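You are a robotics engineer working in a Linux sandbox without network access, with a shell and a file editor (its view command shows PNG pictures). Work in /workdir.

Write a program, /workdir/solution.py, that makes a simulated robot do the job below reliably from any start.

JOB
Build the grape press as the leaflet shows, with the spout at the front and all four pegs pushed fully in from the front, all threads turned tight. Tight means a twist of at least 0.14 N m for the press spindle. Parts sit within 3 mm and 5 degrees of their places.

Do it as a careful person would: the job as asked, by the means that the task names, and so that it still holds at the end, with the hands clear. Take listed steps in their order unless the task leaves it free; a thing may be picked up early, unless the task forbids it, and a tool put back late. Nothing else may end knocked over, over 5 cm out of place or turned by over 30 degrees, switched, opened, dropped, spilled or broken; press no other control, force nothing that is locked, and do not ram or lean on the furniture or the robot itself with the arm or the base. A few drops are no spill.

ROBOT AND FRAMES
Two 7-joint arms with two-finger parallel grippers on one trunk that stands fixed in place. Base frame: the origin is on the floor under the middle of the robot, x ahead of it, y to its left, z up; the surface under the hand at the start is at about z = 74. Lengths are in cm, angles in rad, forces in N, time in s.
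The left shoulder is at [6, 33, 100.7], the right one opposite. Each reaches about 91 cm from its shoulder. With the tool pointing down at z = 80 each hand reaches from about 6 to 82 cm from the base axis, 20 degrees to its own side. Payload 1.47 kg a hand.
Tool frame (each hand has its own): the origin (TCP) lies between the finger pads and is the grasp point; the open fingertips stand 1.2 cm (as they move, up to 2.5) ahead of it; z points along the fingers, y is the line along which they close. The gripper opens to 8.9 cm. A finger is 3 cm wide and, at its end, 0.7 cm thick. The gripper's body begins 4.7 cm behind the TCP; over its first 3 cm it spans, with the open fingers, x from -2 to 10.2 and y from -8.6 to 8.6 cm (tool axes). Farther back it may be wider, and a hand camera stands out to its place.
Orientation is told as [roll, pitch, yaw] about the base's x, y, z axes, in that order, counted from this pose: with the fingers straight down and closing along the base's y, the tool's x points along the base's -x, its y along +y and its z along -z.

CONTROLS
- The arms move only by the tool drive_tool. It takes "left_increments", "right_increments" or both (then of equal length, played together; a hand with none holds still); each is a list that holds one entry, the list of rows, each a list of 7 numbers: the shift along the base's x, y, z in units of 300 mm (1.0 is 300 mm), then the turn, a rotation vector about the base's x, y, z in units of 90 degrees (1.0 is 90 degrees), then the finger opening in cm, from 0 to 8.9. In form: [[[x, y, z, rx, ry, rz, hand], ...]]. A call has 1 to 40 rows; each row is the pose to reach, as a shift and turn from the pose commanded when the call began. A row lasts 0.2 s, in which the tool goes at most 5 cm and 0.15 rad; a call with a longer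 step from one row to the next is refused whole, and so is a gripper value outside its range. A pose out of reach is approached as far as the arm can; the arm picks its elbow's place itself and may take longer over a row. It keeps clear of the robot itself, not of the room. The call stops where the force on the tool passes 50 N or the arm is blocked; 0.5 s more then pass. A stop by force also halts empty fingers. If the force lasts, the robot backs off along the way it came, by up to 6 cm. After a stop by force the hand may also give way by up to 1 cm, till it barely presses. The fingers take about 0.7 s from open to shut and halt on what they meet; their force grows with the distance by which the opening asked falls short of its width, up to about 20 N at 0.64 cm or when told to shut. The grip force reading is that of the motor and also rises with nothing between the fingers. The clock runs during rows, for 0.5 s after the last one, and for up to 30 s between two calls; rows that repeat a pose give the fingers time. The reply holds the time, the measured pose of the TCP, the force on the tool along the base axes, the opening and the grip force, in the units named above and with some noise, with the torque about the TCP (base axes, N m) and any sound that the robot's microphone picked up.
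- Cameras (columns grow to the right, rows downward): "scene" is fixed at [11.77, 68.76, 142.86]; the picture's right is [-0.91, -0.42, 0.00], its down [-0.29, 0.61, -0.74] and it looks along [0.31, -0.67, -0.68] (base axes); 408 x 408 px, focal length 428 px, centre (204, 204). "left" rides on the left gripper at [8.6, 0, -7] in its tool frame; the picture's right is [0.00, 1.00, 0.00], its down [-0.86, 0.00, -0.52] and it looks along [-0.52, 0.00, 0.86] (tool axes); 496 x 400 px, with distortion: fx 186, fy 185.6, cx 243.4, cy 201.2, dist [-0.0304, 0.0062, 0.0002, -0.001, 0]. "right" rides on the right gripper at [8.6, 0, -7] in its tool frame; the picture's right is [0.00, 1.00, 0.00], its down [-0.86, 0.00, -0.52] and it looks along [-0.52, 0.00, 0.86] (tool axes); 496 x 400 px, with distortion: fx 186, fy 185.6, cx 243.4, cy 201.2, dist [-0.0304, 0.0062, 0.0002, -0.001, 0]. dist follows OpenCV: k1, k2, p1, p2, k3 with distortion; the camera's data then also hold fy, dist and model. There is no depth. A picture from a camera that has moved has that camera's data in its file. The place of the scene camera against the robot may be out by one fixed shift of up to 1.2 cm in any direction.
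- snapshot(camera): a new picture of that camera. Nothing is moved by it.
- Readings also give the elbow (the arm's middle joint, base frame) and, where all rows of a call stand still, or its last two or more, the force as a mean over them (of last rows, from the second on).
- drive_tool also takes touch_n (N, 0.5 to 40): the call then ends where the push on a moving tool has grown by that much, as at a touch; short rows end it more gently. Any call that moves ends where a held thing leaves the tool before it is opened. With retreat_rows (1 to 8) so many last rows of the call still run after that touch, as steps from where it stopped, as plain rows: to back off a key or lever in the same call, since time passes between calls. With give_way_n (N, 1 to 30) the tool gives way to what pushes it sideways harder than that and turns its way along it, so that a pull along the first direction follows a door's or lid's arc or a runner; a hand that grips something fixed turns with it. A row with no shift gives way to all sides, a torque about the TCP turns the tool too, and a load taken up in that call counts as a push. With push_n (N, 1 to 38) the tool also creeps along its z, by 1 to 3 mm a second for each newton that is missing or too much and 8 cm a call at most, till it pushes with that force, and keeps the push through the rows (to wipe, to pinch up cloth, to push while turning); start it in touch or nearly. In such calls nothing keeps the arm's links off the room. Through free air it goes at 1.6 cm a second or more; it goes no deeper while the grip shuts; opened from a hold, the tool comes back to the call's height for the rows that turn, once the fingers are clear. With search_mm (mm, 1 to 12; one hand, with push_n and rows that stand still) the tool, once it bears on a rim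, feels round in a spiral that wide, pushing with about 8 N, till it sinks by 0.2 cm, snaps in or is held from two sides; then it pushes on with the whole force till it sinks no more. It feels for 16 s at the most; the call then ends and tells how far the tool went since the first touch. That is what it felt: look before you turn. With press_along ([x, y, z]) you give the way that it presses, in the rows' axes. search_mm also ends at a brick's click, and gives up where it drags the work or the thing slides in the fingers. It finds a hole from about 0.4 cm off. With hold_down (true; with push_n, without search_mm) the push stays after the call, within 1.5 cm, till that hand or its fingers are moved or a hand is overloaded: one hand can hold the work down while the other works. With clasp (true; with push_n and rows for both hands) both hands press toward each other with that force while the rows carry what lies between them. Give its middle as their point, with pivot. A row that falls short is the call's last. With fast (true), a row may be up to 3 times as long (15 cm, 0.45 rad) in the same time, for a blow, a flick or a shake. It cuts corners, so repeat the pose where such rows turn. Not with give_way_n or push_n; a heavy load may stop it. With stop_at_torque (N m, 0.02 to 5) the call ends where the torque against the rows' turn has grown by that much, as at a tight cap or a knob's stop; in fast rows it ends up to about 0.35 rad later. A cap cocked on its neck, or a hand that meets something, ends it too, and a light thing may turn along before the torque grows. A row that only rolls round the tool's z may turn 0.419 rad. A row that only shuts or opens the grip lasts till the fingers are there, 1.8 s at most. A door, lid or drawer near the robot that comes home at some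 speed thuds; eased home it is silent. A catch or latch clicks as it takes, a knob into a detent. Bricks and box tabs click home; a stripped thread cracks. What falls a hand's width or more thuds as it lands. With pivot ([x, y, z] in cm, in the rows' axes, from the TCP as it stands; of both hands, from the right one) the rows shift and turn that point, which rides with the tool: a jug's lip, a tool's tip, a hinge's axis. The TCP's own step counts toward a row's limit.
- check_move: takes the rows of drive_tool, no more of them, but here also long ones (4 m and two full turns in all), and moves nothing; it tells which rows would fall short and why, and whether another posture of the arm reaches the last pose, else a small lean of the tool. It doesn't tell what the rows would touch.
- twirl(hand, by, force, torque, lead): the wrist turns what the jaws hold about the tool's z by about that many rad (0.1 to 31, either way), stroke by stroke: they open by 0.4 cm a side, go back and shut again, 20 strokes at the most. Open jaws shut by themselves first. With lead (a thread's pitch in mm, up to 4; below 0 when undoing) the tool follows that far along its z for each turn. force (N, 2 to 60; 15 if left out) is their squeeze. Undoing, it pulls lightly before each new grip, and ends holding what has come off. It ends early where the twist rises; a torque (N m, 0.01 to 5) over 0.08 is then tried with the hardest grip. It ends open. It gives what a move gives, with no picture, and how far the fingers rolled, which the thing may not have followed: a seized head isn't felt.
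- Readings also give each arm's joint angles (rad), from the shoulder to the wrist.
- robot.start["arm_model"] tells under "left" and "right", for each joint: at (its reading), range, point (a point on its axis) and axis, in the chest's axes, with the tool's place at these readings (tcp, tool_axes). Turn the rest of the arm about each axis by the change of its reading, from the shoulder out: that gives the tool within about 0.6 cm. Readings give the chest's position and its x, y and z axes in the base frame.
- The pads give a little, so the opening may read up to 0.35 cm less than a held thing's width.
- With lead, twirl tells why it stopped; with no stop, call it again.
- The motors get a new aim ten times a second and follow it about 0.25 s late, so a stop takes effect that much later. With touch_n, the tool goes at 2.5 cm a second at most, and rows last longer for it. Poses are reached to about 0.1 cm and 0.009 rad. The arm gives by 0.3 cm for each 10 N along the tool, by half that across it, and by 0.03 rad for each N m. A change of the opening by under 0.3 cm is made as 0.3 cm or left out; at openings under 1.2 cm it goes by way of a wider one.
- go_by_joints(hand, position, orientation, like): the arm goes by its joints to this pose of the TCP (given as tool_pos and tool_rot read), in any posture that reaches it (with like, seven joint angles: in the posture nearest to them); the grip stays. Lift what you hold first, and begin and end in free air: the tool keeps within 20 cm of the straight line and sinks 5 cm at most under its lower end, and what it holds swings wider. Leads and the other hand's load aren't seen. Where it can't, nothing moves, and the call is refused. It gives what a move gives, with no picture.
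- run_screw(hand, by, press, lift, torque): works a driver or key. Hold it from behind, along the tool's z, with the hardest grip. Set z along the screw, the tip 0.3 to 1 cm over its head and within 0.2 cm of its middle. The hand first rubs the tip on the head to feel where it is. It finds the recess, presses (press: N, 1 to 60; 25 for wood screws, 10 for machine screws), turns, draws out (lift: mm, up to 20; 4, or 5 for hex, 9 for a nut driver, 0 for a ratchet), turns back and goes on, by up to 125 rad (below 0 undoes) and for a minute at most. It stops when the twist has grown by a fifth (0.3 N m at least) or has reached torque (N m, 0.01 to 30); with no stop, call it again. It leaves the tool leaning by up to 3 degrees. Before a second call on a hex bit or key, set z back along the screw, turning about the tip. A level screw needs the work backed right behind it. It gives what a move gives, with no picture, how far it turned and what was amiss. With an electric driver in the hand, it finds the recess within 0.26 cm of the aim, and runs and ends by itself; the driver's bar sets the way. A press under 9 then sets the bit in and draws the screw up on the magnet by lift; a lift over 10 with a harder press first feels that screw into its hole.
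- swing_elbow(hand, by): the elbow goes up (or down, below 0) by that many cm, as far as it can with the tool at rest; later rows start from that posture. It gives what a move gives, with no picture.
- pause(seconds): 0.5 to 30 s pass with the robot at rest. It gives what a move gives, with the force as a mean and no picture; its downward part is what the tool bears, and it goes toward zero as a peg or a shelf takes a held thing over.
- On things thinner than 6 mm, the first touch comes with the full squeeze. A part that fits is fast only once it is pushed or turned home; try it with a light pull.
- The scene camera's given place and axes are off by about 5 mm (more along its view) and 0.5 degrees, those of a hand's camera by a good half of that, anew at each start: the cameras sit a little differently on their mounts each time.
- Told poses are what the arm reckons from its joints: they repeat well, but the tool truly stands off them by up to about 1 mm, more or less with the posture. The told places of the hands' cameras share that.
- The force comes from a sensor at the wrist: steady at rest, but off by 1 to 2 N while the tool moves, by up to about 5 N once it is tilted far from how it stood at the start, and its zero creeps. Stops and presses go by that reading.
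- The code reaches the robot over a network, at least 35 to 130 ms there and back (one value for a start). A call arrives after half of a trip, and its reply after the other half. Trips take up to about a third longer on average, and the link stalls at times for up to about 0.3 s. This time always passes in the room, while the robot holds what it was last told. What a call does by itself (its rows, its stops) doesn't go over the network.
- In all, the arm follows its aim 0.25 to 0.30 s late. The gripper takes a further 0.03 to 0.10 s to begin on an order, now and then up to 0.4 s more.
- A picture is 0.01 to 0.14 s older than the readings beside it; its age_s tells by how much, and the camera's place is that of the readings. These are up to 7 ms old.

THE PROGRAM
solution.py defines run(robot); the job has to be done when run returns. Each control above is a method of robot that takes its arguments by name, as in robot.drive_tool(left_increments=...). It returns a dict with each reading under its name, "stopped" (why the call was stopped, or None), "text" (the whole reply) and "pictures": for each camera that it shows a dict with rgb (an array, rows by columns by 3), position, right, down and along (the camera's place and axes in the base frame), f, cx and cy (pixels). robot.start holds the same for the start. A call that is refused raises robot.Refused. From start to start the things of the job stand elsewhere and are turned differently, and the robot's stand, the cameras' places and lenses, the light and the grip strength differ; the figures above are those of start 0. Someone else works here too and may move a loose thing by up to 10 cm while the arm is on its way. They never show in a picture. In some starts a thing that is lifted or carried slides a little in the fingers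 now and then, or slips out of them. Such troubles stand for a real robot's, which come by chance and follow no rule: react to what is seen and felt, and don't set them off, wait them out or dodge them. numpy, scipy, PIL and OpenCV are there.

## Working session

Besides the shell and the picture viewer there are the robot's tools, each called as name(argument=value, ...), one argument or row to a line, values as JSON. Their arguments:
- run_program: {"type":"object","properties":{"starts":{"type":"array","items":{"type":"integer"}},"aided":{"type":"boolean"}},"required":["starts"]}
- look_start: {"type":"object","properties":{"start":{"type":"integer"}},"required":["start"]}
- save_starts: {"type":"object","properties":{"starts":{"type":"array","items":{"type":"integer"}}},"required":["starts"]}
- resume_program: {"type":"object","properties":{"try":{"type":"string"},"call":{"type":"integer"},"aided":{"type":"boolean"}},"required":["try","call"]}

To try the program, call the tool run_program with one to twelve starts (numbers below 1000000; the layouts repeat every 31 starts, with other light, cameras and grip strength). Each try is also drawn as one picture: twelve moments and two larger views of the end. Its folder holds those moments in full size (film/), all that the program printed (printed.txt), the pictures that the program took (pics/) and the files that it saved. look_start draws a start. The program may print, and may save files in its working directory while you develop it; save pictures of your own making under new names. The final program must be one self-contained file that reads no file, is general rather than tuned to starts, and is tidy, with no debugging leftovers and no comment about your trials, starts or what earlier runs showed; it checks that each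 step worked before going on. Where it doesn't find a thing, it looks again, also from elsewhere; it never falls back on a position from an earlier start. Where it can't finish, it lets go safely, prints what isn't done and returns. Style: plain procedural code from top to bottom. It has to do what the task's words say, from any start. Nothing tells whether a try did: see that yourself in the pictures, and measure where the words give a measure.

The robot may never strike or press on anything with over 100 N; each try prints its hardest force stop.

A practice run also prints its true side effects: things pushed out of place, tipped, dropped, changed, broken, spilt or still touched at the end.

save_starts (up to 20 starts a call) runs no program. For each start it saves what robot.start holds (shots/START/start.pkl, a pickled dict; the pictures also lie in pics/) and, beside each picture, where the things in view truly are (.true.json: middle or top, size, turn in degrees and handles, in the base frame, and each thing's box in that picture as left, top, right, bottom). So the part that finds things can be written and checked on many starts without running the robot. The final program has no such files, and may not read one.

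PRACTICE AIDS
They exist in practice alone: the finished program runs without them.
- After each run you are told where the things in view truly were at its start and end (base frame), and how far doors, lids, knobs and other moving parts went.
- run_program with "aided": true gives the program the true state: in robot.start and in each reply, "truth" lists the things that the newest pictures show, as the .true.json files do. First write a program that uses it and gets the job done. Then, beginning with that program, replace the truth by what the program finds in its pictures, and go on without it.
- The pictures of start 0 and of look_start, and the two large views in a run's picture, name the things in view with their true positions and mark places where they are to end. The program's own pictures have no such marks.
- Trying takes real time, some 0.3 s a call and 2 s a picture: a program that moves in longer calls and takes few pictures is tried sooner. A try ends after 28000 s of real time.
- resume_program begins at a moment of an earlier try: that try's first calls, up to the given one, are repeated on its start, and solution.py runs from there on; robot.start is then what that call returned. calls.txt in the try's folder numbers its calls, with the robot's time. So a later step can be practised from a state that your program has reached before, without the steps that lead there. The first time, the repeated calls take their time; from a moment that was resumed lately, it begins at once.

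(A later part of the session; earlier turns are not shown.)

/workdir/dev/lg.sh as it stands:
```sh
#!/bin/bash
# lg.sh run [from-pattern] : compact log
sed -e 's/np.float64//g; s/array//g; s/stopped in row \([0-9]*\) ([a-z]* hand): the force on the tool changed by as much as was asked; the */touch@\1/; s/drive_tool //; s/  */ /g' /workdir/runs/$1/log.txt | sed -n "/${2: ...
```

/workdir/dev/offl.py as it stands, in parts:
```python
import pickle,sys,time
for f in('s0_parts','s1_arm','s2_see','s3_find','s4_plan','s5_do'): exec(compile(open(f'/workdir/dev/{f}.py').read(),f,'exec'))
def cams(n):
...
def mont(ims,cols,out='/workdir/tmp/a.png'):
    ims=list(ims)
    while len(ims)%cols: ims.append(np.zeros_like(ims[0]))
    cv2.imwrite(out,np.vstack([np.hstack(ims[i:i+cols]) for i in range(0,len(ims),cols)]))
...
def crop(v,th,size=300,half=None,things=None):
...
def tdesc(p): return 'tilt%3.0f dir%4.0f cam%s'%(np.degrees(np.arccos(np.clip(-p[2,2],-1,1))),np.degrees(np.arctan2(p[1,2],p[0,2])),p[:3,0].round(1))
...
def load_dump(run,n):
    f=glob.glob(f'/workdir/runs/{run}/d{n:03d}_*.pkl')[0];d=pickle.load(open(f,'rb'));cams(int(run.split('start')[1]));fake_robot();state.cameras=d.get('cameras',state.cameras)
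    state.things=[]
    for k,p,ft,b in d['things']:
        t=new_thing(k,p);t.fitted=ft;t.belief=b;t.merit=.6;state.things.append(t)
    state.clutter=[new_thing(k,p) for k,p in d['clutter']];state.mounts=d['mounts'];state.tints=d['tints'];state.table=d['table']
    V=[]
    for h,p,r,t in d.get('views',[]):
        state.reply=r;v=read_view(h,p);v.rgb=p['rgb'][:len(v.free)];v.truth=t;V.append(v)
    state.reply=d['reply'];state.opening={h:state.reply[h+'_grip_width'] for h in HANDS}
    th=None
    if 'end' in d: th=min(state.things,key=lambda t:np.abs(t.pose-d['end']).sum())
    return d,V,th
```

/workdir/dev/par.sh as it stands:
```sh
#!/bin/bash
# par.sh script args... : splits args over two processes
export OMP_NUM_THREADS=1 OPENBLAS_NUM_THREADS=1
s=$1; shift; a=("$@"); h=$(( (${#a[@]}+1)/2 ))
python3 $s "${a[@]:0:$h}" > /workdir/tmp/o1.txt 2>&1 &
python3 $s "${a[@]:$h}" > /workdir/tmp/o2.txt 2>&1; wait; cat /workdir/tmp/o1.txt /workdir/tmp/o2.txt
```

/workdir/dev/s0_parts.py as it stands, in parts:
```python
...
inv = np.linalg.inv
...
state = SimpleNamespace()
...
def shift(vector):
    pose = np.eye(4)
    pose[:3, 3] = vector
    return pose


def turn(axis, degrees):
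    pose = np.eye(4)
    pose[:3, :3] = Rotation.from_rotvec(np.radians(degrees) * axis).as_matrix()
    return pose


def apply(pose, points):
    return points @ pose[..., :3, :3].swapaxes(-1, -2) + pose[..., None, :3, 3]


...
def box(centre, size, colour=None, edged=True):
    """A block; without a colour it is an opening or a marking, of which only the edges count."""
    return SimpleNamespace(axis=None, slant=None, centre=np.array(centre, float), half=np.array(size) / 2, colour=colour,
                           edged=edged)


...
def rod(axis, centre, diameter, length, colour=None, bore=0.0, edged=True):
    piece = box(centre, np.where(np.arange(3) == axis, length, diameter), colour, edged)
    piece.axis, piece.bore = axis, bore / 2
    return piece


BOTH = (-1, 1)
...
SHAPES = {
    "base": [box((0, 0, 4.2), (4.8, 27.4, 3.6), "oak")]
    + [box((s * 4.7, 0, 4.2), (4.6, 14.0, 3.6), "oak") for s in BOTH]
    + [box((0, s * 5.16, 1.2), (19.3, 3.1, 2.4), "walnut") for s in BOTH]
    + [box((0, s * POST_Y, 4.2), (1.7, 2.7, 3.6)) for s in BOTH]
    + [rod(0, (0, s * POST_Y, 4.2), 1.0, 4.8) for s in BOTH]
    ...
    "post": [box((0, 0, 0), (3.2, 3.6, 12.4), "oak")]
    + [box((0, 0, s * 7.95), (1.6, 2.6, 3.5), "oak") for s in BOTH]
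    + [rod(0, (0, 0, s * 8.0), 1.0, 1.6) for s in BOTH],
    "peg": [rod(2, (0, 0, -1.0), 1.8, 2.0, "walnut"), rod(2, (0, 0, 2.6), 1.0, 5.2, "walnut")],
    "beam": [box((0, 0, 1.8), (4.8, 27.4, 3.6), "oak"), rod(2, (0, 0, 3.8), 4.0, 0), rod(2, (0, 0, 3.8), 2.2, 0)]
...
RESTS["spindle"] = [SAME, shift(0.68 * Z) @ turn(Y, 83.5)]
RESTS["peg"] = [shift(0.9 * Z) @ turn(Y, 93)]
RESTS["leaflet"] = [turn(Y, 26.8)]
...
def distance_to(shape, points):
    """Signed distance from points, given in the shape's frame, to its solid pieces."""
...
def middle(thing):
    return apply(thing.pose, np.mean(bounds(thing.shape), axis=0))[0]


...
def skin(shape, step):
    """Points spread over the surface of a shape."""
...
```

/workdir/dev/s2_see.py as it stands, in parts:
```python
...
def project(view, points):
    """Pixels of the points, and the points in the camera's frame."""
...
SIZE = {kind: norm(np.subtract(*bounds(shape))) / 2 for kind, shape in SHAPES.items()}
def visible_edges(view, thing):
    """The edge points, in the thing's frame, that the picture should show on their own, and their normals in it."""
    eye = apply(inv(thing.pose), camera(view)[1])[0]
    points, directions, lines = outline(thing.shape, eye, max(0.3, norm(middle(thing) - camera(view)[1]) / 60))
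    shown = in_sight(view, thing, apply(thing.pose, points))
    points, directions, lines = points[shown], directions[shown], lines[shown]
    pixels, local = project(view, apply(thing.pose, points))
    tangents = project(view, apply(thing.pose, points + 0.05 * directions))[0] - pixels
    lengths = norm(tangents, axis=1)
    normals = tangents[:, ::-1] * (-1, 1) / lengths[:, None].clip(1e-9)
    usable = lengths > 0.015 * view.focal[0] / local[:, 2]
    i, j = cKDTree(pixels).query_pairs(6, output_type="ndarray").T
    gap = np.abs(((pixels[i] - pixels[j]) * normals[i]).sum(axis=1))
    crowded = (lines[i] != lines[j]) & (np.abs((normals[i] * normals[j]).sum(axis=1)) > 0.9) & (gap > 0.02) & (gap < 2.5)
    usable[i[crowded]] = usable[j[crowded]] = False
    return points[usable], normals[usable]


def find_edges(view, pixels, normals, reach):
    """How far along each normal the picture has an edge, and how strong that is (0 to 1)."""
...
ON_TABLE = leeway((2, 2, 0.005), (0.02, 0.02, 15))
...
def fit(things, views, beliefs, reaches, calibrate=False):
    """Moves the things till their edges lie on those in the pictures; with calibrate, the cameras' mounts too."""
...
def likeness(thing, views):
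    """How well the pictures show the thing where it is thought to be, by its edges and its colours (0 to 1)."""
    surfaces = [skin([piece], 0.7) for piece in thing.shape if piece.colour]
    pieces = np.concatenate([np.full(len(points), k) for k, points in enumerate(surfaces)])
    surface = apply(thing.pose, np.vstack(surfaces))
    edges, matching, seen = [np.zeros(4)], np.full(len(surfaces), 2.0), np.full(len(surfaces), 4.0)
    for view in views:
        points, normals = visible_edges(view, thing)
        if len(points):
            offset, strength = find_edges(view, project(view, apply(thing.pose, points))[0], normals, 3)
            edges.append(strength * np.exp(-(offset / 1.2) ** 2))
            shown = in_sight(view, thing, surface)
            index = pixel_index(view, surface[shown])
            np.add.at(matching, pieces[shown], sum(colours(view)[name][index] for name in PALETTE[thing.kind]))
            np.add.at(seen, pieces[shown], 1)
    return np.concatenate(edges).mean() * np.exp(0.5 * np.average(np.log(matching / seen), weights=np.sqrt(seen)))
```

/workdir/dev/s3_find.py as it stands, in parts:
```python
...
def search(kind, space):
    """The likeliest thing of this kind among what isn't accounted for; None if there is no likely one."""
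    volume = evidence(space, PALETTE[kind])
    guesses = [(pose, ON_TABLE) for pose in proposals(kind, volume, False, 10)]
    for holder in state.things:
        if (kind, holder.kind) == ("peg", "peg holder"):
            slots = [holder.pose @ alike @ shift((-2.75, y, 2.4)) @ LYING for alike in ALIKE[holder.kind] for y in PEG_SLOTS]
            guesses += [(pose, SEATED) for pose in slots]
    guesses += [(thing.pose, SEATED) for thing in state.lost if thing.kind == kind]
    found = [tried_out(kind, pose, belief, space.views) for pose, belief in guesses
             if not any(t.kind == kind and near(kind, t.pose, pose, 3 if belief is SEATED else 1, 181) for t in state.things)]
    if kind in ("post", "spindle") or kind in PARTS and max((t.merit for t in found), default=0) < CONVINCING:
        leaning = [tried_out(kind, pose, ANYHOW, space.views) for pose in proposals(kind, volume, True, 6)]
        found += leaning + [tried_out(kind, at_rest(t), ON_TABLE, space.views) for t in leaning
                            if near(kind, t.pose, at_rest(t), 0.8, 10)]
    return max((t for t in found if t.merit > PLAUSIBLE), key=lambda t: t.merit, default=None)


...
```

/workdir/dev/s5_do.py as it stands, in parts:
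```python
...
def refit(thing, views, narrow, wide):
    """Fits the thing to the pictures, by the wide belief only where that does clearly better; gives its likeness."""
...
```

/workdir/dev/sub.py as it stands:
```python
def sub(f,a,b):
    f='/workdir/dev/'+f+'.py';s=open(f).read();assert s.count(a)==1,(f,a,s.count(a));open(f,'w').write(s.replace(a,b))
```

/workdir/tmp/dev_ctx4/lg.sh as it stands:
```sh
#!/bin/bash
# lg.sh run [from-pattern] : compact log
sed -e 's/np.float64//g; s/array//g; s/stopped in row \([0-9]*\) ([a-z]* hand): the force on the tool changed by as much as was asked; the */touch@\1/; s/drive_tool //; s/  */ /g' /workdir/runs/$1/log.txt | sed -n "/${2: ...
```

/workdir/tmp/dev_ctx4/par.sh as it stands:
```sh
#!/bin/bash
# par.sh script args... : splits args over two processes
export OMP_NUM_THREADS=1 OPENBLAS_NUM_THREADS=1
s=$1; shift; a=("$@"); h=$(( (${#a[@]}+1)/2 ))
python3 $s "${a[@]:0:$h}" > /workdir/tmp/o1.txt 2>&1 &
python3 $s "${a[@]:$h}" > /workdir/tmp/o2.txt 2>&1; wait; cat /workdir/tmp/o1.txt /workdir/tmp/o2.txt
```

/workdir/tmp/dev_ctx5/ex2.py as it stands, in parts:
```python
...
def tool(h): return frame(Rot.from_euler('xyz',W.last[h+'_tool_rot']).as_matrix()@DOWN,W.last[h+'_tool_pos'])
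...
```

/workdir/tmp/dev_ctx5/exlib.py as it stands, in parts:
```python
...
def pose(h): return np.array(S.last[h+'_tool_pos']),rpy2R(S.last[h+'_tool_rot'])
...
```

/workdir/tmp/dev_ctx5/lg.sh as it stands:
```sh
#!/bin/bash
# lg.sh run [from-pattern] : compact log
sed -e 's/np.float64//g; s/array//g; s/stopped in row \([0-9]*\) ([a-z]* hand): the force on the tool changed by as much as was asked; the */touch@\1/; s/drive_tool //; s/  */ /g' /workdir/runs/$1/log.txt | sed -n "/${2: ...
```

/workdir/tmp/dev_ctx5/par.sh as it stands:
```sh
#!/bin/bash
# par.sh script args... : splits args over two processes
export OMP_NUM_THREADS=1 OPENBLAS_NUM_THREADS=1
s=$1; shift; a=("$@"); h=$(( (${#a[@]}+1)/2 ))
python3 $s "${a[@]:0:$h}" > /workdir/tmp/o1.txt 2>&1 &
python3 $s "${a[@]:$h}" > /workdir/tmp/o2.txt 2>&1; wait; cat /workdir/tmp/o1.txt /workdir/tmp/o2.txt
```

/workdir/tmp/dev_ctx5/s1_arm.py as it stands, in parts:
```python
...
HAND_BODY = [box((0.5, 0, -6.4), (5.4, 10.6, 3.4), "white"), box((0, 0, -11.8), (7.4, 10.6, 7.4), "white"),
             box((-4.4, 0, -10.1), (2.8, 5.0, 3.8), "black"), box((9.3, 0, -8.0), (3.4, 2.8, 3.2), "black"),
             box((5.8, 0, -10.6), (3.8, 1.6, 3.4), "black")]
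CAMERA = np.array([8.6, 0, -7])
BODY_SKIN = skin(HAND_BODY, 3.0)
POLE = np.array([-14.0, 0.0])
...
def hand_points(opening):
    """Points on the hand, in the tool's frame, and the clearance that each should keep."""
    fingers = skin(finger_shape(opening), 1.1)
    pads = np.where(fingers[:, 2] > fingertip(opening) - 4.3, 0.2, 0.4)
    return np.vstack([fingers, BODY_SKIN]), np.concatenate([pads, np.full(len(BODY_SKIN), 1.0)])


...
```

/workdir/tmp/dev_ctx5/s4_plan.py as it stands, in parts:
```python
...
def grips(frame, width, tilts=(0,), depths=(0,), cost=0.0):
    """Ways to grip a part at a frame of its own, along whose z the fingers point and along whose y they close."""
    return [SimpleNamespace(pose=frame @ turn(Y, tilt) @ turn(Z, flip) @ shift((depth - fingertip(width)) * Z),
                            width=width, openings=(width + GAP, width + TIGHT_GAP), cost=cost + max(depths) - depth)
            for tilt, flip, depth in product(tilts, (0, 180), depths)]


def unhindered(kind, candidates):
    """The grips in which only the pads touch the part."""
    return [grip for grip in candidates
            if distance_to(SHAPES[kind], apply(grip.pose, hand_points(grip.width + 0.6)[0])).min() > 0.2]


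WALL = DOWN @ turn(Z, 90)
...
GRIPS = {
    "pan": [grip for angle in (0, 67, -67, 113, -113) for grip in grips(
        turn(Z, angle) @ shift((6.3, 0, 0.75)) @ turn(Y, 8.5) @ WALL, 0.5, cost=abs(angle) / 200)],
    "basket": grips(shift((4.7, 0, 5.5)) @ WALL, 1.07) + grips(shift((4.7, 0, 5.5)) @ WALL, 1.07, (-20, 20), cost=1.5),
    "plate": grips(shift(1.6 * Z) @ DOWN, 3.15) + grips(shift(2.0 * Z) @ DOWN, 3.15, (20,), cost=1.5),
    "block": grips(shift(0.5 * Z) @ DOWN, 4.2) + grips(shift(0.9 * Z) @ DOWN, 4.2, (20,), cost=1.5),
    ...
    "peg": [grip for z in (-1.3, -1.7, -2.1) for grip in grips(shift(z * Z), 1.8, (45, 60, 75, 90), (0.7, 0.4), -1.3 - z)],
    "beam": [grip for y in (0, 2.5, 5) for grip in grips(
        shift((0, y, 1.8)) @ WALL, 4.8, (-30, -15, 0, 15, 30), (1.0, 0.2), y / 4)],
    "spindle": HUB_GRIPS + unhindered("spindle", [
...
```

```bash
cd /workdir; python3 - <<'E'
exec(open('/workdir/dev/sub.py').read())
sub('s3_find','''    for holder in state.things:
''','''    if kind == "pan":  # one wall of the spout is easily taken for the other
        guesses += [(pose @ turn(Z, yaw), ON_TABLE) for pose, _ in guesses[:1] for yaw in (-20, -10, 10, 20)]
    for holder in state.things:
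''')
import re,glob,collections
R=collections.defaultdict(list)
for f in sorted(glob.glob('/workdir/runs/024_start*/log.txt')):
    L=open(f).read().split('\n');m={};held=False
    for l in L:
        if 'STOCK' in l:
            m=collections.defaultdict(list)
            for k,v in re.findall(r'([a-z]+)\[[^\]]*\](\d\.\d\d)',l): m[k].append(float(v))
        if 'PLAN' in l: held=False
        if 'pick' in l: held='True' in l
        g=re.search(r'fit#\d+ (\w+) m(\d\.\d\d)',l)
        if g: R[g[1],'placed' if held else 'pick'].append('%s/%s'%(g[2],max(m.get(g[1],[0]))))
for k,v in sorted(R.items()): print(k,*v)
E
```

```text
('basket', 'pick') 0.57/0.59 0.56/0.64 0.48/0.57 0.54/0.57 0.52/0.58 0.54/0.52 0.55/0.57 0.53/0.59
('basket', 'placed') 0.51/0.59 0.50/0.64 0.46/0.57 0.49/0.57 0.48/0.58 0.48/0.57 0.47/0.59
('beam', 'pick') 0.74/0.64 0.73/0.71 0.73/0.63 0.71/0.62 0.74/0.67 0.33/0.7 0.30/0.7
('beam', 'placed') 0.62/0.64 0.60/0.71 0.65/0.63 0.60/0.62 0.65/0.67 0.13/0.7
('block', 'pick') 0.50/0.57 0.49/0.6 0.49/0.6 0.54/0.48 0.45/0.47 0.47/0.6 0.46/0.52 0.52/0.55
('block', 'placed') 0.55/0.57 0.47/0.6 0.50/0.6 0.50/0.48 0.48/0.47 0.49/0.6 0.48/0.52 0.54/0.55
('pan', 'pick') 0.64/0.75 0.67/0.6 0.48/0.61 0.35/0.61 0.60/0.62 0.62/0.72 0.65/0.58 0.44/0.69
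('pan', 'placed') 0.55/0.75 0.60/0.6 0.51/0.61 0.57/0.62 0.62/0.72 0.55/0.58 0.52/0.69
('peg', 'pick') 0.46/0.55 0.49/0.55 0.47/0.55 0.49/0.53 0.09/0.55 0.63/0.53 0.42/0.53 0.35/0.53 0.46/0.53 0.47/0.57 0.50/0.53 0.51/0.47 0.37/0.47 0.43/0.47 0.39/0.42 0.38/0.42 0.26/0.49 0.33/0.44 0.39/0.56 0.52/0.51 0.53/0.51 0.48/0.51 0.55/0.43 0.06/0.43 0.36/0.43 0.39/0.43 0.30/0.43 0.48/0.51 0.46/0.51 0.53/0.51 0.59/0.61 0.48/0.61
('peg', 'placed') 0.28/0.42 0.11/0.44 0.35/0.43 0.33/0.43 0.37/0.43
('plate', 'pick') 0.61/0.65 0.63/0.73 0.60/0.75 0.59/0.69 0.07/0.68 0.58/0.62 0.58/0.72 0.59/0.61 0.58/0.64
('plate', 'placed') 0.72/0.65 0.72/0.75 0.63/0.69 0.66/0.62 0.71/0.72 0.69/0.61 0.70/0.64
('post', 'pick') 0.39/0.67 0.64/0.67 0.62/0.63 0.58/0.63 0.28/0.56 0.51/0.56 0.36/0.59 0.57/0.59 0.69/0.59 0.40/0.53 0.40/0.53 0.54/0.68 0.50/0.68 0.23/0.58 0.58/0.58 0.39/0.58
('post', 'placed') 0.41/0.67 0.48/0.67 0.54/0.63 0.63/0.63 0.55/0.56 0.50/0.59 0.42/0.59 0.39/0.53 0.39/0.53 0.52/0.68 0.45/0.68 0.43/0.58 0.41/0.58
('spindle', 'pick') 0.61/0.53 0.55/0.57 0.55/0.56 0.50/0.63
('spindle', 'placed') 0.51/0.53 0.47/0.57 0.36/0.56 0.37/0.63
```

```bash
cd /workdir; grep -H -E "fit#[0-9]+ (post m0.[23]|beam m0.[123]|peg m0.[23])" runs/024_start*/log.txt | sed 's/runs.024_//; s/.log.txt//' | cut -c1-140; cat dev/show.py
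```

```text
start0: 316 c206    fit#22 post m0.39 moved [-0.02 -0.11 -0.  ] [ 0.  -0.  -0.1] err[-0.02  0.01 -0.  ] t90
start2:1014 c587    fit#59 peg m0.35 moved [-0.06  0.12 -0.11] [-0.1  0.5 -0.1] err[-0.14 -0.01 -0.07] t90
start4: 472 c301    fit#25 post m0.28 moved [-0.08  0.02 -0.  ] [0.  0.  0.3] err[-0.06 -0.25  0.  ] t0
start5: 514 c317    fit#29 post m0.36 moved [-0.01 -0.01  0.  ] [-0.  -0.  -0.1] err[ 0.06 -0.09 -0.  ] t0
start5: 887 c525    fit#45 peg m0.37 moved [-0.1  -0.26 -0.03] [ 0.   0.1 -0.3] err[-0.02  0.01 -0.03] t90
start5:1350 c726    fit#59 peg m0.39 moved [ 0.03 -0.18 -0.02] [-0.  -0.1  0.7] err[ 0.08 -0.14 -0.01] t90
start5:1414 c768    fit#63 peg m0.28 moved [ 0.11 -0.05 -0.04] [ 0.1  0.3 -0.2] err[ 1.29 -0.29 -0.34] t125
start5:1423 c772    fit#64 peg m0.38 moved [ 0.   -0.08  0.05] [ 0.1  0.3 -0.1] err[ 1.29 -0.37 -0.3 ] t125
start5:1600 c864    fit#67 peg m0.26 moved [-0.08 -0.06  0.  ] [0.  0.  0.1] err[ 0.09 -0.59 -1.58] t116
start5:1850 c993    fit#72 peg m0.33 moved [-0.09  0.09 -0.  ] [ 0.  0. -0.] err[ 0.09 -0.04  0.12] t85
start5:2103 c1130    fit#78 peg m0.39 moved [-0.09  0.04 -0.  ] [0.  0.  0.1] err[ 0.07 -0.12  0.12] t85
start7: 416 c270    fit#31 post m0.39 moved [ 0.01 -0.18 -0.04] [-0.1  0.4 -1. ] err[-0.09 -0.18 -0.04] t0
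start7: 464 c302    fit#36 post m0.39 moved [-0.02 -0.1   0.04] [ 0.3 -0.2  0.2] err[-0.09 -0.1   0.04] t0
start7:1510 c848    fit#63 peg m0.36 moved [ 0.17 -0.06  0.  ] [0. 0. 0.] err[ 0.01 -0.1   0.12] t85
start7:1571 c890    fit#67 peg m0.35 moved [-0.56  0.17 -0.  ] [-0.  -0.  -0.2] err[ 0.05 -0.13  0.12] t85
start7:1578 c894    fit#68 peg m0.39 moved [-0.07  0.02 -0.  ] [ 0.   0.  -0.1] err[-0.02 -0.1   0.12] t85
start7:1641 c936    fit#72 peg m0.33 moved [-0.8   0.44 -0.  ] [-0.   0.  -1.1] err[-0.31  0.03  0.12] t85
start7:1651 c941    fit#73 peg m0.30 moved [0.15 0.02 0.  ] [ 0.  0. -0.] err[-0.16  0.06  0.12] t85
start7:1713 c985    fit#77 peg m0.37 moved [-1.01  0.54 -0.  ] [ 0.  -0.  -0.8] err[-0.27  0.1   0.11] t85
start9: 306 c203    fit#22 post m0.23 moved [-0.07 -0.09 -0.  ] [ 0.  0. -0.] err[-0.1  -0.08 -0.  ] t0
start9: 506 c321    fit#29 post m0.39 moved [ 0.01  0.02 -0.  ] [-0.  -0.  -0.2] err[ 0.02 -0.03 -0.  ] t90
start9: 708 c427    fit#42 beam m0.33 moved [ 0.89 -1.62  0.  ] [ 0.  -0.   0.2] 
start9: 714 c430    fit#43 beam m0.30 moved [0.2 0.  0. ] [ 0.   0.  -0.1] 
start9: 746 c452    fit#47 beam m0.13 moved [-0.04 -0.06 -0.04] [-0.2 -0.2 -1.4] err[ 0.06 -4.36 -1.65] t21
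exec(open('/workdir/dev/offl.py').read())
ims=[]
for a in sys.argv[2:]:
    n,*h=a.split(':');d,V,th=load_dump(sys.argv[1],int(n))
    ims+=[crop(v,th,330,float(h[0]) if h else SIZE[th.kind]*1.3+1) for v in V[-2:]]
mont(ims,4)
```

```bash
cd /workdir; python3 - <<'E'
exec(open('/workdir/dev/sub.py').read())
sub('offl',"v.truth=t;V.append(v)\n","v.truth=t;V.append(v)\n        if 'cameras' not in d and d['tag']!='stock': v.place=np.array(p['position']);v.axes=Rotation.from_matrix([p['right'],p['down'],p['along']]).as_matrix()\n")
E
cat > tmp/s1.py <<'E'
exec(open('/workdir/dev/offl.py').read())
ims=[]
for a in sys.argv[1:]:
    r,n,*h=a.split(':');d,V,th=load_dump(r,int(n))
    ims+=[crop(v,th,330,float(h[0]) if h else SIZE[th.kind]*1.1+1) for v in V[-1:]]
mont(ims,4)
E
cp tmp/s1.py dev/show2.py; python3 tmp/s1.py 024_start0:22 024_start4:25 024_start5:29 024_start9:22 024_start9:29 024_start9:42 024_start7:63 024_start7:67 024_start7:72 024_start5:72 024_start5:45 024_start5:63
```

```text
(no output)
```

View /workdir/tmp/a.png

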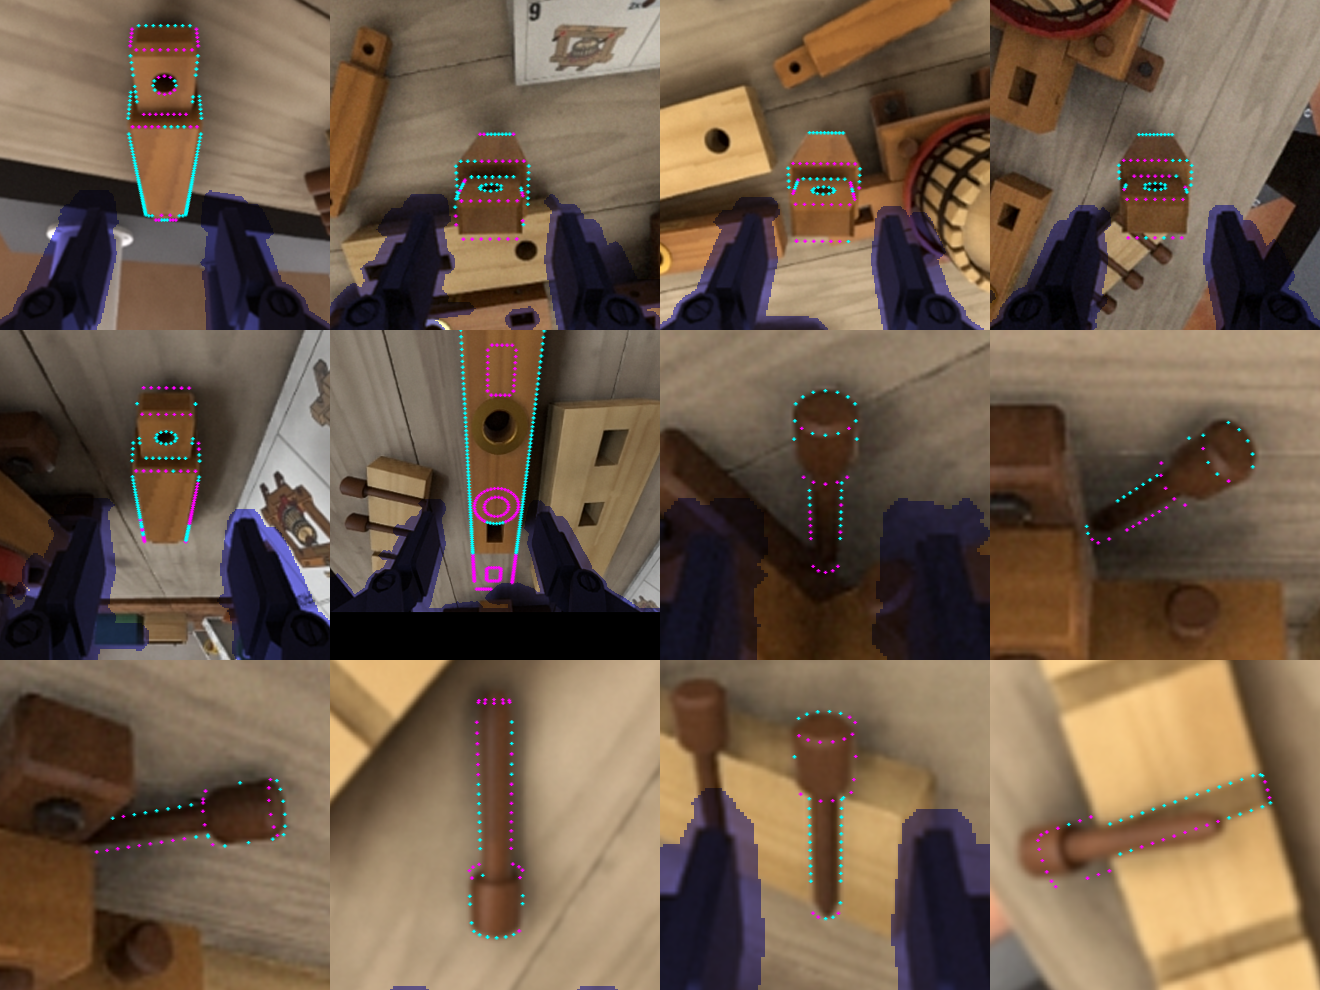

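```bash
cd /workdir; cat > tmp/s2.py <<'E'
exec(open('/workdir/dev/offl.py').read())
kind=sys.argv[1]
def peg(hd=1.8,sd=1.0,L=5.2,hl=2.0,hu=0,td=0):
    s=[rod(2,(0,0,-hl/2+hu/2-hu),hd,hl-hu,'walnut'),rod(2,(0,0,L/2),sd,L,'walnut')]
    return s
def post(a=3.2,b=3.6,h=12.4,ta=1.6,tb=2.6,te=9.7,hd=1.0,ch=0):
    s=[box((0,0,0),(a,b,h),'oak')]+[box((0,0,s*(te+h/2)/2),(ta,tb,te-h/2),'oak') for s in BOTH]+[rod(0,(0,0,s*8.0),hd,ta) for s in BOTH]
    if ch: s+=[box((0,0,s*9.7),(ta-2*ch,tb-2*ch,0)) for s in BOTH]
    return s
C=[]
for f in sorted(glob.glob(f'/workdir/runs/024_start*/d*_fit_{kind}.pkl')):
    d,V,th=load_dump(f.split('/')[-2],int(f.split('/d')[-1][:3]))
    if likeness(th,V)>(.38 if kind=='peg' else .2): C.append((V,th,th.pose,state.things,state.mounts,state.tints,d['beliefs'][0]))
C=C[:24]
def score(shape):
    r=[]
    for V,th,p,state.things,state.mounts,state.tints,b in C:
        th.shape=shape;th.pose=p;fit([th],V,[b],(3,2.5));r.append(likeness(th,V))
    return np.array(r)
mk=peg if kind=='peg' else post
P=dict(hd=1.8,sd=1.0,L=5.2,hl=2.0,hu=0) if kind=='peg' else dict(a=3.2,b=3.6,h=12.4,ta=1.6,tb=2.6,te=9.7,hd=1.0)
best=score(mk(**P));print(len(C),best.mean(),best)
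for step in(.2,.1,.05):
    for k in P:
        for s in(-step,step):
            while True:
                Q={**P,k:round(P[k]+s,2)};r=score(mk(**Q))
                if r.mean()>best.mean()+.002: best,P=r,Q
                else: break
    print(P,best.mean(),best,flush=True)
if kind=='post':
    for ch in(.1,.2,.3): print(ch,score(post(**P,ch=ch)).mean())
E
time dev/par.sh tmp/s2.py peg post
```

```text
24 0.48744616674707125 [0.46 0.51 0.46 0.5  0.64 0.41 0.47 0.47 0.51 0.53 0.48 0.42 0.39 0.39 0.52 0.55 0.5  0.54 0.39 0.48 0.44 0.53 0.6  0.5 ]
{'hd': 1.6, 'sd': 1.0, 'L': 5.4, 'hl': 2.0, 'hu': 0.2} 0.5262959093933214 [0.54 0.57 0.53 0.55 0.65 0.52 0.56 0.54 0.5  0.56 0.51 0.46 0.35 0.48 0.55 0.59 0.55 0.58 0.38 0.5  0.51 0.54 0.53 0.57]
{'hd': 1.6, 'sd': 1.0, 'L': 5.3, 'hl': 2.0, 'hu': 0.2} 0.528366008154841 [0.56 0.59 0.55 0.58 0.64 0.51 0.53 0.54 0.52 0.54 0.49 0.44 0.37 0.47 0.56 0.59 0.56 0.6  0.37 0.48 0.52 0.55 0.56 0.57]
{'hd': 1.6, 'sd': 1.0, 'L': 5.3, 'hl': 2.0, 'hu': 0.15} 0.5320651649152078 [0.56 0.59 0.55 0.57 0.66 0.51 0.52 0.54 0.52 0.54 0.48 0.44 0.38 0.47 0.56 0.6  0.56 0.6  0.37 0.48 0.53 0.55 0.6  0.58]
24 0.49238958310476777 [0.4  0.41 0.65 0.49 0.61 0.54 0.57 0.64 0.27 0.5  0.55 0.36 0.58 0.5  0.69 0.43 0.39 0.41 0.42 0.39 0.55 0.52 0.5  0.45]
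{'a': 3.0, 'b': 3.6, 'h': 12.4, 'ta': 1.4, 'tb': 2.6, 'te': 9.7, 'hd': 1.0} 0.533791521867154 [0.43 0.49 0.68 0.52 0.67 0.59 0.62 0.63 0.31 0.55 0.58 0.4  0.49 0.51 0.69 0.49 0.48 0.49 0.47 0.45 0.59 0.58 0.58 0.52]
{'a': 2.8, 'b': 3.6, 'h': 12.4, 'ta': 1.4, 'tb': 2.6, 'te': 9.6, 'hd': 1.0} 0.5426129507987848 [0.42 0.51 0.67 0.52 0.74 0.61 0.65 0.62 0.31 0.58 0.55 0.42 0.37 0.42 0.7  0.54 0.58 0.5  0.48 0.43 0.64 0.59 0.66 0.55]
{'a': 2.8, 'b': 3.6, 'h': 12.4, 'ta': 1.45, 'tb': 2.6, 'te': 9.6, 'hd': 1.0} 0.546998525300714 [0.42 0.51 0.67 0.52 0.74 0.61 0.69 0.61 0.31 0.58 0.55 0.41 0.34 0.44 0.7  0.54 0.57 0.51 0.49 0.44 0.64 0.6  0.67 0.55]
0.1 0.5573346918556291
0.2 0.5312929167300315
0.3 0.5221463990120615
real	0m30.415s
user	0m43.091s
sys	0m0.406s
```

```bash
cd /workdir; python3 - <<'E'
exec(open('/workdir/dev/sub.py').read())
sub('s0_parts','''    + [box((0, 0, s * 7.95), (1.6, 2.6, 3.5), "oak") for s in BOTH]
    + [rod(0, (0, 0, s * 8.0), 1.0, 1.6) for s in BOTH],''','''    + [box((0, 0, s * 7.925), (1.5, 2.55, 3.45), "oak") for s in BOTH]
    + [rod(0, (0, 0, s * 8.0), 1.0, 1.5) for s in BOTH],''')
sub('s0_parts','''[rod(2, (0, 0, -1.0), 1.8, 2.0, "walnut"), rod(2, (0, 0, 2.6), 1.0, 5.2, "walnut")]''','''[rod(2, (0, 0, -1.05), 1.7, 1.9, "walnut"), rod(2, (0, 0, 2.6), 0.95, 5.4, "walnut")]''')
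sub('s0_parts','''shift(0.9 * Z) @ turn(Y, 93)''','''shift(0.85 * Z) @ turn(Y, 94.5)''')
sub('s2_see','''            offset, strength = find_edges(view, project(view, apply(thing.pose, points))[0], normals, 3)
            edges.append(strength * np.exp(-(offset / 1.2) ** 2))
''','''            pixels, local = project(view, apply(thing.pose, points))
            offset, strength = find_edges(view, pixels, normals, 3 + 2 * (local[:, 2].min() < 15))
            edges.append(strength * np.exp(-(offset / np.maximum(1.2, 0.14 * view.focal[0] / local[:, 2])) ** 2))
''')
E
cat > tmp/s3.py <<'E'
exec(open('/workdir/dev/offl.py').read())
for kind in sys.argv[1:]:
    o=[]
    for f in sorted(glob.glob(f'/workdir/runs/024_start*/d*_fit_{kind}.pkl')):
        d,V,th=load_dump(f.split('/')[-2],int(f.split('/d')[-1][:3]))
        if len(V)==1:
            th.pose=d['start'];m=refit(th,V,*d['beliefs']);o.append('%.2f'%m+('(%s:%s)'%(f.split('/')[-2][-1],f.split('/d')[-1][:3]) if m<.45 else ''))
    print(kind,*o)
E
dev/par.sh tmp/s3.py post peg beam pan plate block basket spindle
```

```text
post 0.48 0.67 0.70 0.64 0.32(4:025) 0.57 0.40(5:029) 0.60 0.72 0.48 0.50 0.62 0.53 0.25(9:022) 0.60 0.45(9:029)
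peg 0.52 0.57 0.49 0.56 0.08(0:064) 0.63 0.51 0.36(2:059) 0.54 0.62 0.60 0.55 0.48 0.51 0.56 0.42(5:064) 0.34(5:067) 0.49 0.55 0.50 0.58 0.51 0.55 0.07(7:061) 0.43(7:063) 0.41(7:068) 0.40(7:073) 0.58 0.43(8:040) 0.57 0.61 0.57
beam 0.76 0.75 0.75 0.75 0.76 0.34(9:042) 0.31(9:043)
pan 0.72 0.76 0.39(4:002) 0.39(4:005) 0.67 0.70 0.73 0.51
plate 0.62 0.65 0.63 0.61 0.07(5:017) 0.62 0.60 0.60 0.60
block 0.53 0.52 0.53 0.58 0.51 0.49 0.49 0.55
basket 0.59 0.57 0.49 0.55 0.54 0.55 0.56 0.55
spindle 0.63 0.59 0.58 0.53
```

```bash
cd /workdir; dev/lg.sh 024_start4 "PLAN post" 210 | head -12; dev/lg.sh 024_start9 "PLAN post" 210 | head -8; dev/lg.sh 024_start5 "PLAN post" 210 | head -8; cat > tmp/g1.py <<'E'
exec(open('/workdir/dev/offl.py').read())
for kind in('post','spindle','beam','peg','pan','basket','plate','block'):
    S=skin(SHAPES[kind],.4);bad=[]
    for g in GRIPS[kind]:
        dd=distance_to(HAND_BODY,apply(inv(g.pose),S)).min()
        if dd<1: bad.append((round(float(dd),2),round(np.degrees(np.arccos(g.pose[2,2]))),g.pose[:3,3].round(1)))
    print(kind,len(GRIPS[kind]),len(bad),bad[:60:2])
for r,n in(('024_start4',25),('024_start9',22),('024_start5',29)):
    d,V,th=load_dump(r,n);h=V[0].hand;T=tool(h)@shift(7*Z);print(r,distance_to(HAND_BODY,apply(inv(T)@th.pose,skin(th.shape,.3))).min(),tdesc(T),T[:3,3]-middle(th))
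E
python3 tmp/g1.py
```

```text
 451 c293 PLAN post 13s ('post', ([70., 26., 84.]), 'left', (0.4), 'tilt15 dir-10 cam[ 1. -0.2 0.3]', 'tilt15 dir-0 cam[ 1. -0. 0.3]', '')
 472 c301 fit#25 post m0.28 moved [-0.08 0.02 -0. ] [0. 0. 0.3] err[-0.06 -0.25 0. ] t0
 480 c305 pick post False w 5.24
 480 c306 ~ {} stopped in row 2 (left hand): the held thing left the tool; the commanded pose is now the ['stopped in row 2 (left hand): the held thing left the tool; the commanded pose is now the measured one'
 587 c383 STOCK#26 20 19s missing [] beam[51. 36.]0.61 post holder[59. 32.]0.83 peg holder[36. 21.]0.76 leaflet[82. 1.]0.64 post[74. 40.]0.56 spindle[68. 1.]0.61 peg[34. 15.]0.51 peg[35. 19.]0.47 peg[37. 28.]0.
 587 c383 PLAN post 7s ('post', ([74., 40., 76.]), 'left', (2.0), 'tilt15 dir-32 cam[ 0.8 -0.5 0.3]', 'tilt75 dir-0 cam[-0.3 0. -1. ]', '')
 624 c392 fit#27 post m0.51 moved [-0. 0.02 -0. ] [-0. -0. -0.3] err[-0.06 -0.19 -0. ] t90
 629 c396 INHAND#28 grip [ 0. -0. -0.] tilt 90/90
 631 c397 pick post True w 3.59
 631 c398 INHAND#29 lift [-0.02 -0.01 0.02] tilt 90/90
 643 c405 INHAND#30 hover [-0.04 -0.02 0.03] tilt 180/0
 647 c407 feel 3.07 [-0.1, 0.3, -0.8]
 285 c195 PLAN post 13s ('post', ([38., 5., 84.]), 'right', (0.4), 'tilt15 dir-67 cam[ 0.4 -0.9 0.3]', 'tilt15 dir-0 cam[ 1. -0. 0.3]', '')
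 306 c203 fit#22 post m0.23 moved [-0.07 -0.09 -0. ] [ 0. 0. -0.] err[-0.1 -0.08 -0. ] t0
 312 c207 pick post False w 5.18
 419 c285 STOCK#23 19 11s missing [] beam[50. 27.]0.70 post holder[59. 22.]0.86 peg holder[39. 20.]0.77 leaflet[79. -2.]0.64 post[66. -8.]0.58 post[38. 5.]0.39 spindle[70. 35.]0.62 peg[35. 14.]0.61 peg[39. 23.]
 419 c285 PLAN post 15s ('post', ([38., 5., 84.]), 'left', (0.5), 'tilt0 dir-176 cam[-0.9 -0.4 0. ]', 'tilt0 dir86 cam[-0. -1. -0.]', '')
 466 c294 fit#24 post m0.58 moved [ 0.19 0.09 -0. ] [-0. 0. -0.3] err[ 0.16 0.09 -0. ] t0
 471 c298 INHAND#25 grip [ 0.16 0.04 -0.05] tilt 0/0
 473 c299 pick post True w 3.2
 487 c308 PLAN post 13s ('post', ([56., 15., 84.]), 'left', (0.3), 'tilt15 dir-14 cam[ 0.9 -0.2 0.3]', 'tilt15 dir-0 cam[ 1. -0. 0.3]', '')
 514 c317 fit#29 post m0.36 moved [-0.01 -0.01 0. ] [-0. -0. -0.1] err[ 0.06 -0.09 -0. ] t0
 521 c321 pick post False w 5.21
 633 c399 STOCK#30 20 11s missing [] beam[50. 36.]0.63 post holder[60. 32.]0.86 peg holder[32. 31.]0.73 leaflet[80. 1.]0.62 post[66. 8.]0.59 post[56. 15.]0.44 spindle[ 63. -15.]0.36 peg[32. 38.]0.47 peg[30. 24.
 633 c399 sits False [ 6.86 14.08]
 633 c399 PLAN post 18s ('post', ([56., 15., 84.]), 'left', (0.4), 'tilt0 dir35 cam[0.2 1. 0. ]', 'tilt0 dir85 cam[0. 1. 0.]', '')
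 677 c408 fit#31 post m0.57 moved [-0.09 -0.18 0. ] [0. 0. 0.3] err[ 0.02 -0.26 -0. ] t0
 683 c412 INHAND#32 grip [ 0.23 -0.05 -0.11] tilt 0/0
post 295 48 [(0.25, 30, array([-0.9,  0. , -1.5])), (0.51, 45, array([-0.9,  0. , -0.9])), (0.51, 135, array([-0.9,  0. ,  0.9])), (0.25, 150, array([-0.9,  0. ,  1.5])), (0.26, 30, array([-0. , -1.1, -1.9])), (0.81, 45, array([-0. , -1.2, -1.2])), (0.93, 135, array([-0., -1.,  1.])), (0.81, 135, array([-0. , -1.2,  1.2])), (0.36, 150, array([-0.7,  0. ,  3.3])), (0.76, 150, array([-1.1,  0. ,  4. ])), (-0.97, 165, array([-0.4,  0. ,  3.9])), (-0.65, 45, array([-0. , -1. ,  1.2])), (-0.2, 45, array([-0. , -1.5,  0.7])), (0.73, 60, array([-0. , -1.2,  1.5])), (0.25, 150, array([-0. , -1.1,  4.1])), (0.79, 60, array([-1.5,  0. ,  3.5])), (0.76, 165, array([-0.3,  0. ,  5.7])), (0.77, 180, array([-0. ,  0. ,  5.7])), (-1.19, 45, array([-0. , -1.2,  3.2])), (0.9, 45, array([-0. , -1. ,  3.4])), (0.3, 60, array([-0. , -1.5,  3.5])), (0.88, 150, array([-0. , -0.7,  5.6])), (0.66, 165, array([-0. , -0.4,  5.7])), (0.81, 180, array([-0. , -0. ,  5.8]))]
spindle 288 15 [(0.93, 90, array([-0. , -1.6,  4.7])), (0.9, 90, array([-0. , -1.9,  4.7])), (-0.3, 105, array([-0. , -1.6,  5.1])), (0.15, 105, array([-0. , -2. ,  5.2])), (-0.35, 120, array([-0. , -1.8,  5.7])), (0.9, 90, array([-0. , -1.9,  5.4])), (0.9, 90, array([-0. , -1.9,  5.4])), (0.33, 105, array([-0. , -2. ,  5.9]))]
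beam 60 9 [(-0.45, 150, array([-0. ,  0.6,  2.8])), (-0.45, 150, array([ 0. , -0.6,  2.8])), (0.41, 150, array([-0. ,  3.1,  2.8])), (0.07, 150, array([0. , 1.5, 3.5])), (0.04, 150, array([0. , 4. , 3.5]))]
peg 48 0 []
pan 10 0 []
basket 6 0 []
plate 4 0 []
block 4 0 []
024_start4 -1.2927509659143943 tilt 15 dir  -9 cam[ 1.  -0.2  0.3] [-0.22  0.06  3.58]
024_start9 -1.3375727805781803 tilt 15 dir -68 cam[ 0.4 -0.9  0.3] [-0.09  0.35  3.51]
024_start5 -1.366110775934655 tilt 15 dir -14 cam[ 0.9 -0.2  0.3] [-0.28  0.19  3.49]
```

```bash
cd /workdir; python3 - <<'E'
exec(open('/workdir/dev/sub.py').read())
sub('s4_plan','''    return [grip for grip in candidates
            if distance_to(SHAPES[kind], apply(grip.pose, hand_points(grip.width + 0.6)[0])).min() > 0.2]
''','''    surface = skin(SHAPES[kind], 0.5)
    return [grip for grip in candidates if distance_to(HAND_BODY, apply(inv(grip.pose), surface)).min() > 0.7
            and distance_to(SHAPES[kind], apply(grip.pose, hand_points(grip.width + 0.6)[0])).min() > 0.2]
''')
sub('s4_plan','''    "beam": [grip for y in (0, 2.5, 5) for grip in grips(
        shift((0, y, 1.8)) @ WALL, 4.8, (-30, -15, 0, 15, 30), (1.0, 0.2), y / 4)],''','''    "beam": unhindered("beam", [grip for y in (0, 2.5, 5) for grip in grips(
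        shift((0, y, 1.8)) @ WALL, 4.8, (-30, -15, 0, 15, 30), (1.0, 0.2), y / 4)]),''')
sub('s1_arm',"BODY_SKIN = skin(HAND_BODY, 3.0)","BODY_SKIN = np.vstack([skin(HAND_BODY[:1], 1.8), skin(HAND_BODY[1:], 3.0)])")
E
ls runs/024_start*/*noplan*; dev/lg.sh 024_start7 "PLAN beam" 190 | grep -v -E "INHAND|feel|touch@" | tail -48
```

```text
runs/024_start0/d060_noplan.pkl
runs/024_start0/d062_noplan.pkl
runs/024_start2/d079_noplan.pkl
runs/024_start4/d032_noplan.pkl
runs/024_start4/d034_noplan.pkl
 620 c379 PLAN beam 4s ('beam', ([48., 23., 76.]), 'right', (0.3), 'tilt0 dir-64 cam[ 0. 1. -0.]', 'tilt0 dir-164 cam[ 0. 1. -0.]', '')
 648 c394 fit#45 beam m0.71 moved [ 0.07 0.07 -0. ] [ 0. -0. -0.1] err[ 0.02 -0.08 0. ] t0
 655 c399 pick beam True w 4.81
 672 c408 insert True off [0.06 0.04 0.53] F [0.6, 0.3, -1.9] w 4.81
 681 c415 fit#49 beam m0.60 moved [ 0.04 -0.05 -0.04] [ 0. 0. -0.] err[-0.03 -0.15 -0.05] t0
 681 c415 sits True [0.08 0.03]
 681 c415 PLAN peg 9s ('peg', ([31., 21., 77.]), 'right', (1.7), 'tilt0 dir-0 cam[ 1. -0. 0.]', 'tilt15 dir-90 cam[ 1. -0. -0.]', '')
 697 c422 fit#50 peg m0.48 moved [ 0.24 -0.3 0.07] [0. 0.2 0.5] err[ 0.13 -0.08 0.14] t90
 704 c427 pick peg True w 1.77
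 724 c440 insert True off [-0.04 0.07 0.26] F [-0.9, 0.8, -1.8] w 1.77
 778 c463 home False [0.77, 0.85]
 778 c463 FORGET peg [47. 3. 94.]
 883 c541 STOCK#54 19 10s missing ['peg'] post holder[59. 22.]0.81 peg holder[32. 18.]0.75 leaflet[83. -3.]0.66 spindle[60. 48.]0.37 peg[31. 25.]0.43
1022 c621 STOCK#55 20 37s missing ['peg'] post holder[59. 22.]0.81 peg holder[32. 18.]0.75 leaflet[83. -3.]0.66 spindle[60. 48.]0.37 peg[31. 25.]0.43
1022 c621 PLAN peg 5s ('peg', ([31., 25., 77.]), 'right', (1.8), 'tilt1 dir-3 cam[ 1. -0. 0.]', 'tilt15 dir-90 cam[ 1. -0. -0.]', '')
1096 c628 fit#56 peg m0.55 moved [ 0.17 -0. 0.11] [ 0. 0.3 -0.3] err[ 0.15 -0.07 0.21] t90
1105 c633 pick peg True w 1.77
1144 c653 insert True off [ 0.07 -0.29 0.06] F [-1.7, -1.2, 0.8] w 1.79
1144 c654 ~ {} None ['heard: thud'] F [[-0.9, -0.5, 0.0]]
1206 c677 home False [0.74, 0.83, 0.88]
1206 c677 FORGET peg [47. 3. 94.]
1342 c761 STOCK#60 20 13s missing [] post holder[59. 22.]0.81 peg holder[32. 18.]0.75 leaflet[83. -3.]0.66 spindle[60. 48.]0.37 peg[45. 2.]0.43 peg[ 64. -75.]0.25
1342 c761 PLAN peg 6s ('peg', ([ 64., -75., 75.]), 'right', (0.6), 'tilt1 dir-102 cam[ 1. -0.2 -0. ]', 'tilt21 dir-44 cam[1. 0.1 0.2]', '')
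1369 c767 FORGET peg [ 64. -75. 75.]
1369 c767 fit#61 peg m0.06 moved [ 0.02 0.08 -0.01] [0. 0. 0.1] err[ 14.3 -57.33 -2.96] t90
1369 c767 FORGET peg [ 64. -75. 75.]
1369 c767 pick peg False w 3.4
1488 c842 STOCK#62 19 12s missing ['peg'] post holder[59. 22.]0.81 peg holder[32. 18.]0.75 leaflet[83. -3.]0.66 spindle[60. 48.]0.37 peg[45. 2.]0.43
1488 c842 PLAN peg 1s ('peg', ([45., 2., 75.]), 'right', (1.5), 'tilt12 dir-33 cam[-0.8 0.5 -0.2]', 'tilt15 dir-0 cam[-1. 0. -0.3]', '')
1510 c848 fit#63 peg m0.36 moved [ 0.17 -0.06 0. ] [0. 0. 0.] err[ 0.01 -0.1 0.12] t85
1519 c853 pick peg True w 1.79
1550 c878 insert False off [-4.15 0.17 -0.33] F [-8.5, -1.0, 0.9] w 1.77
1551 c879 PUT BACK
1571 c890 fit#67 peg m0.35 moved [-0.56 0.17 -0. ] [-0. -0. -0.2] err[ 0.05 -0.13 0.12] t85
1571 c890 PLAN peg 1s ('peg', ([44., 2., 75.]), 'right', (2.3), 'tilt12 dir-34 cam[-0.8 0.5 -0.2]', 'tilt21 dir-44 cam[-1. -0.1 -0.2]', '')
1578 c894 fit#68 peg m0.39 moved [-0.07 0.02 -0. ] [ 0. 0. -0.1] err[-0.02 -0.1 0.12] t85
1587 c899 pick peg True w 1.77
1619 c924 insert False off [-4.14 0.06 -0.41] F [-8.2, -0.3, 1.5] w 1.77
1620 c925 PUT BACK
1641 c936 fit#72 peg m0.33 moved [-0.8 0.44 -0. ] [-0. 0. -1.1] err[-0.31 0.03 0.12] t85
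1641 c936 PLAN peg 1s ('peg', ([43., 3., 75.]), 'right', (3.6), 'tilt12 dir-35 cam[-0.8 0.6 -0.2]', 'tilt21 dir44 cam[-1. 0.1 -0.2]', '')
1651 c941 fit#73 peg m0.30 moved [0.15 0.02 0. ] [ 0. 0. -0.] err[-0.16 0.06 0.12] t85
1659 c946 pick peg True w 1.77
1691 c972 insert False off [-3.84 0.16 -0.42] F [-3.6, -0.8, 1.2] w 1.77
1692 c973 PUT BACK
1713 c985 fit#77 peg m0.37 moved [-1.01 0.54 -0. ] [ 0. -0. -0.8] err[-0.27 0.1 0.11] t85
1726 c992 END real 2272
```

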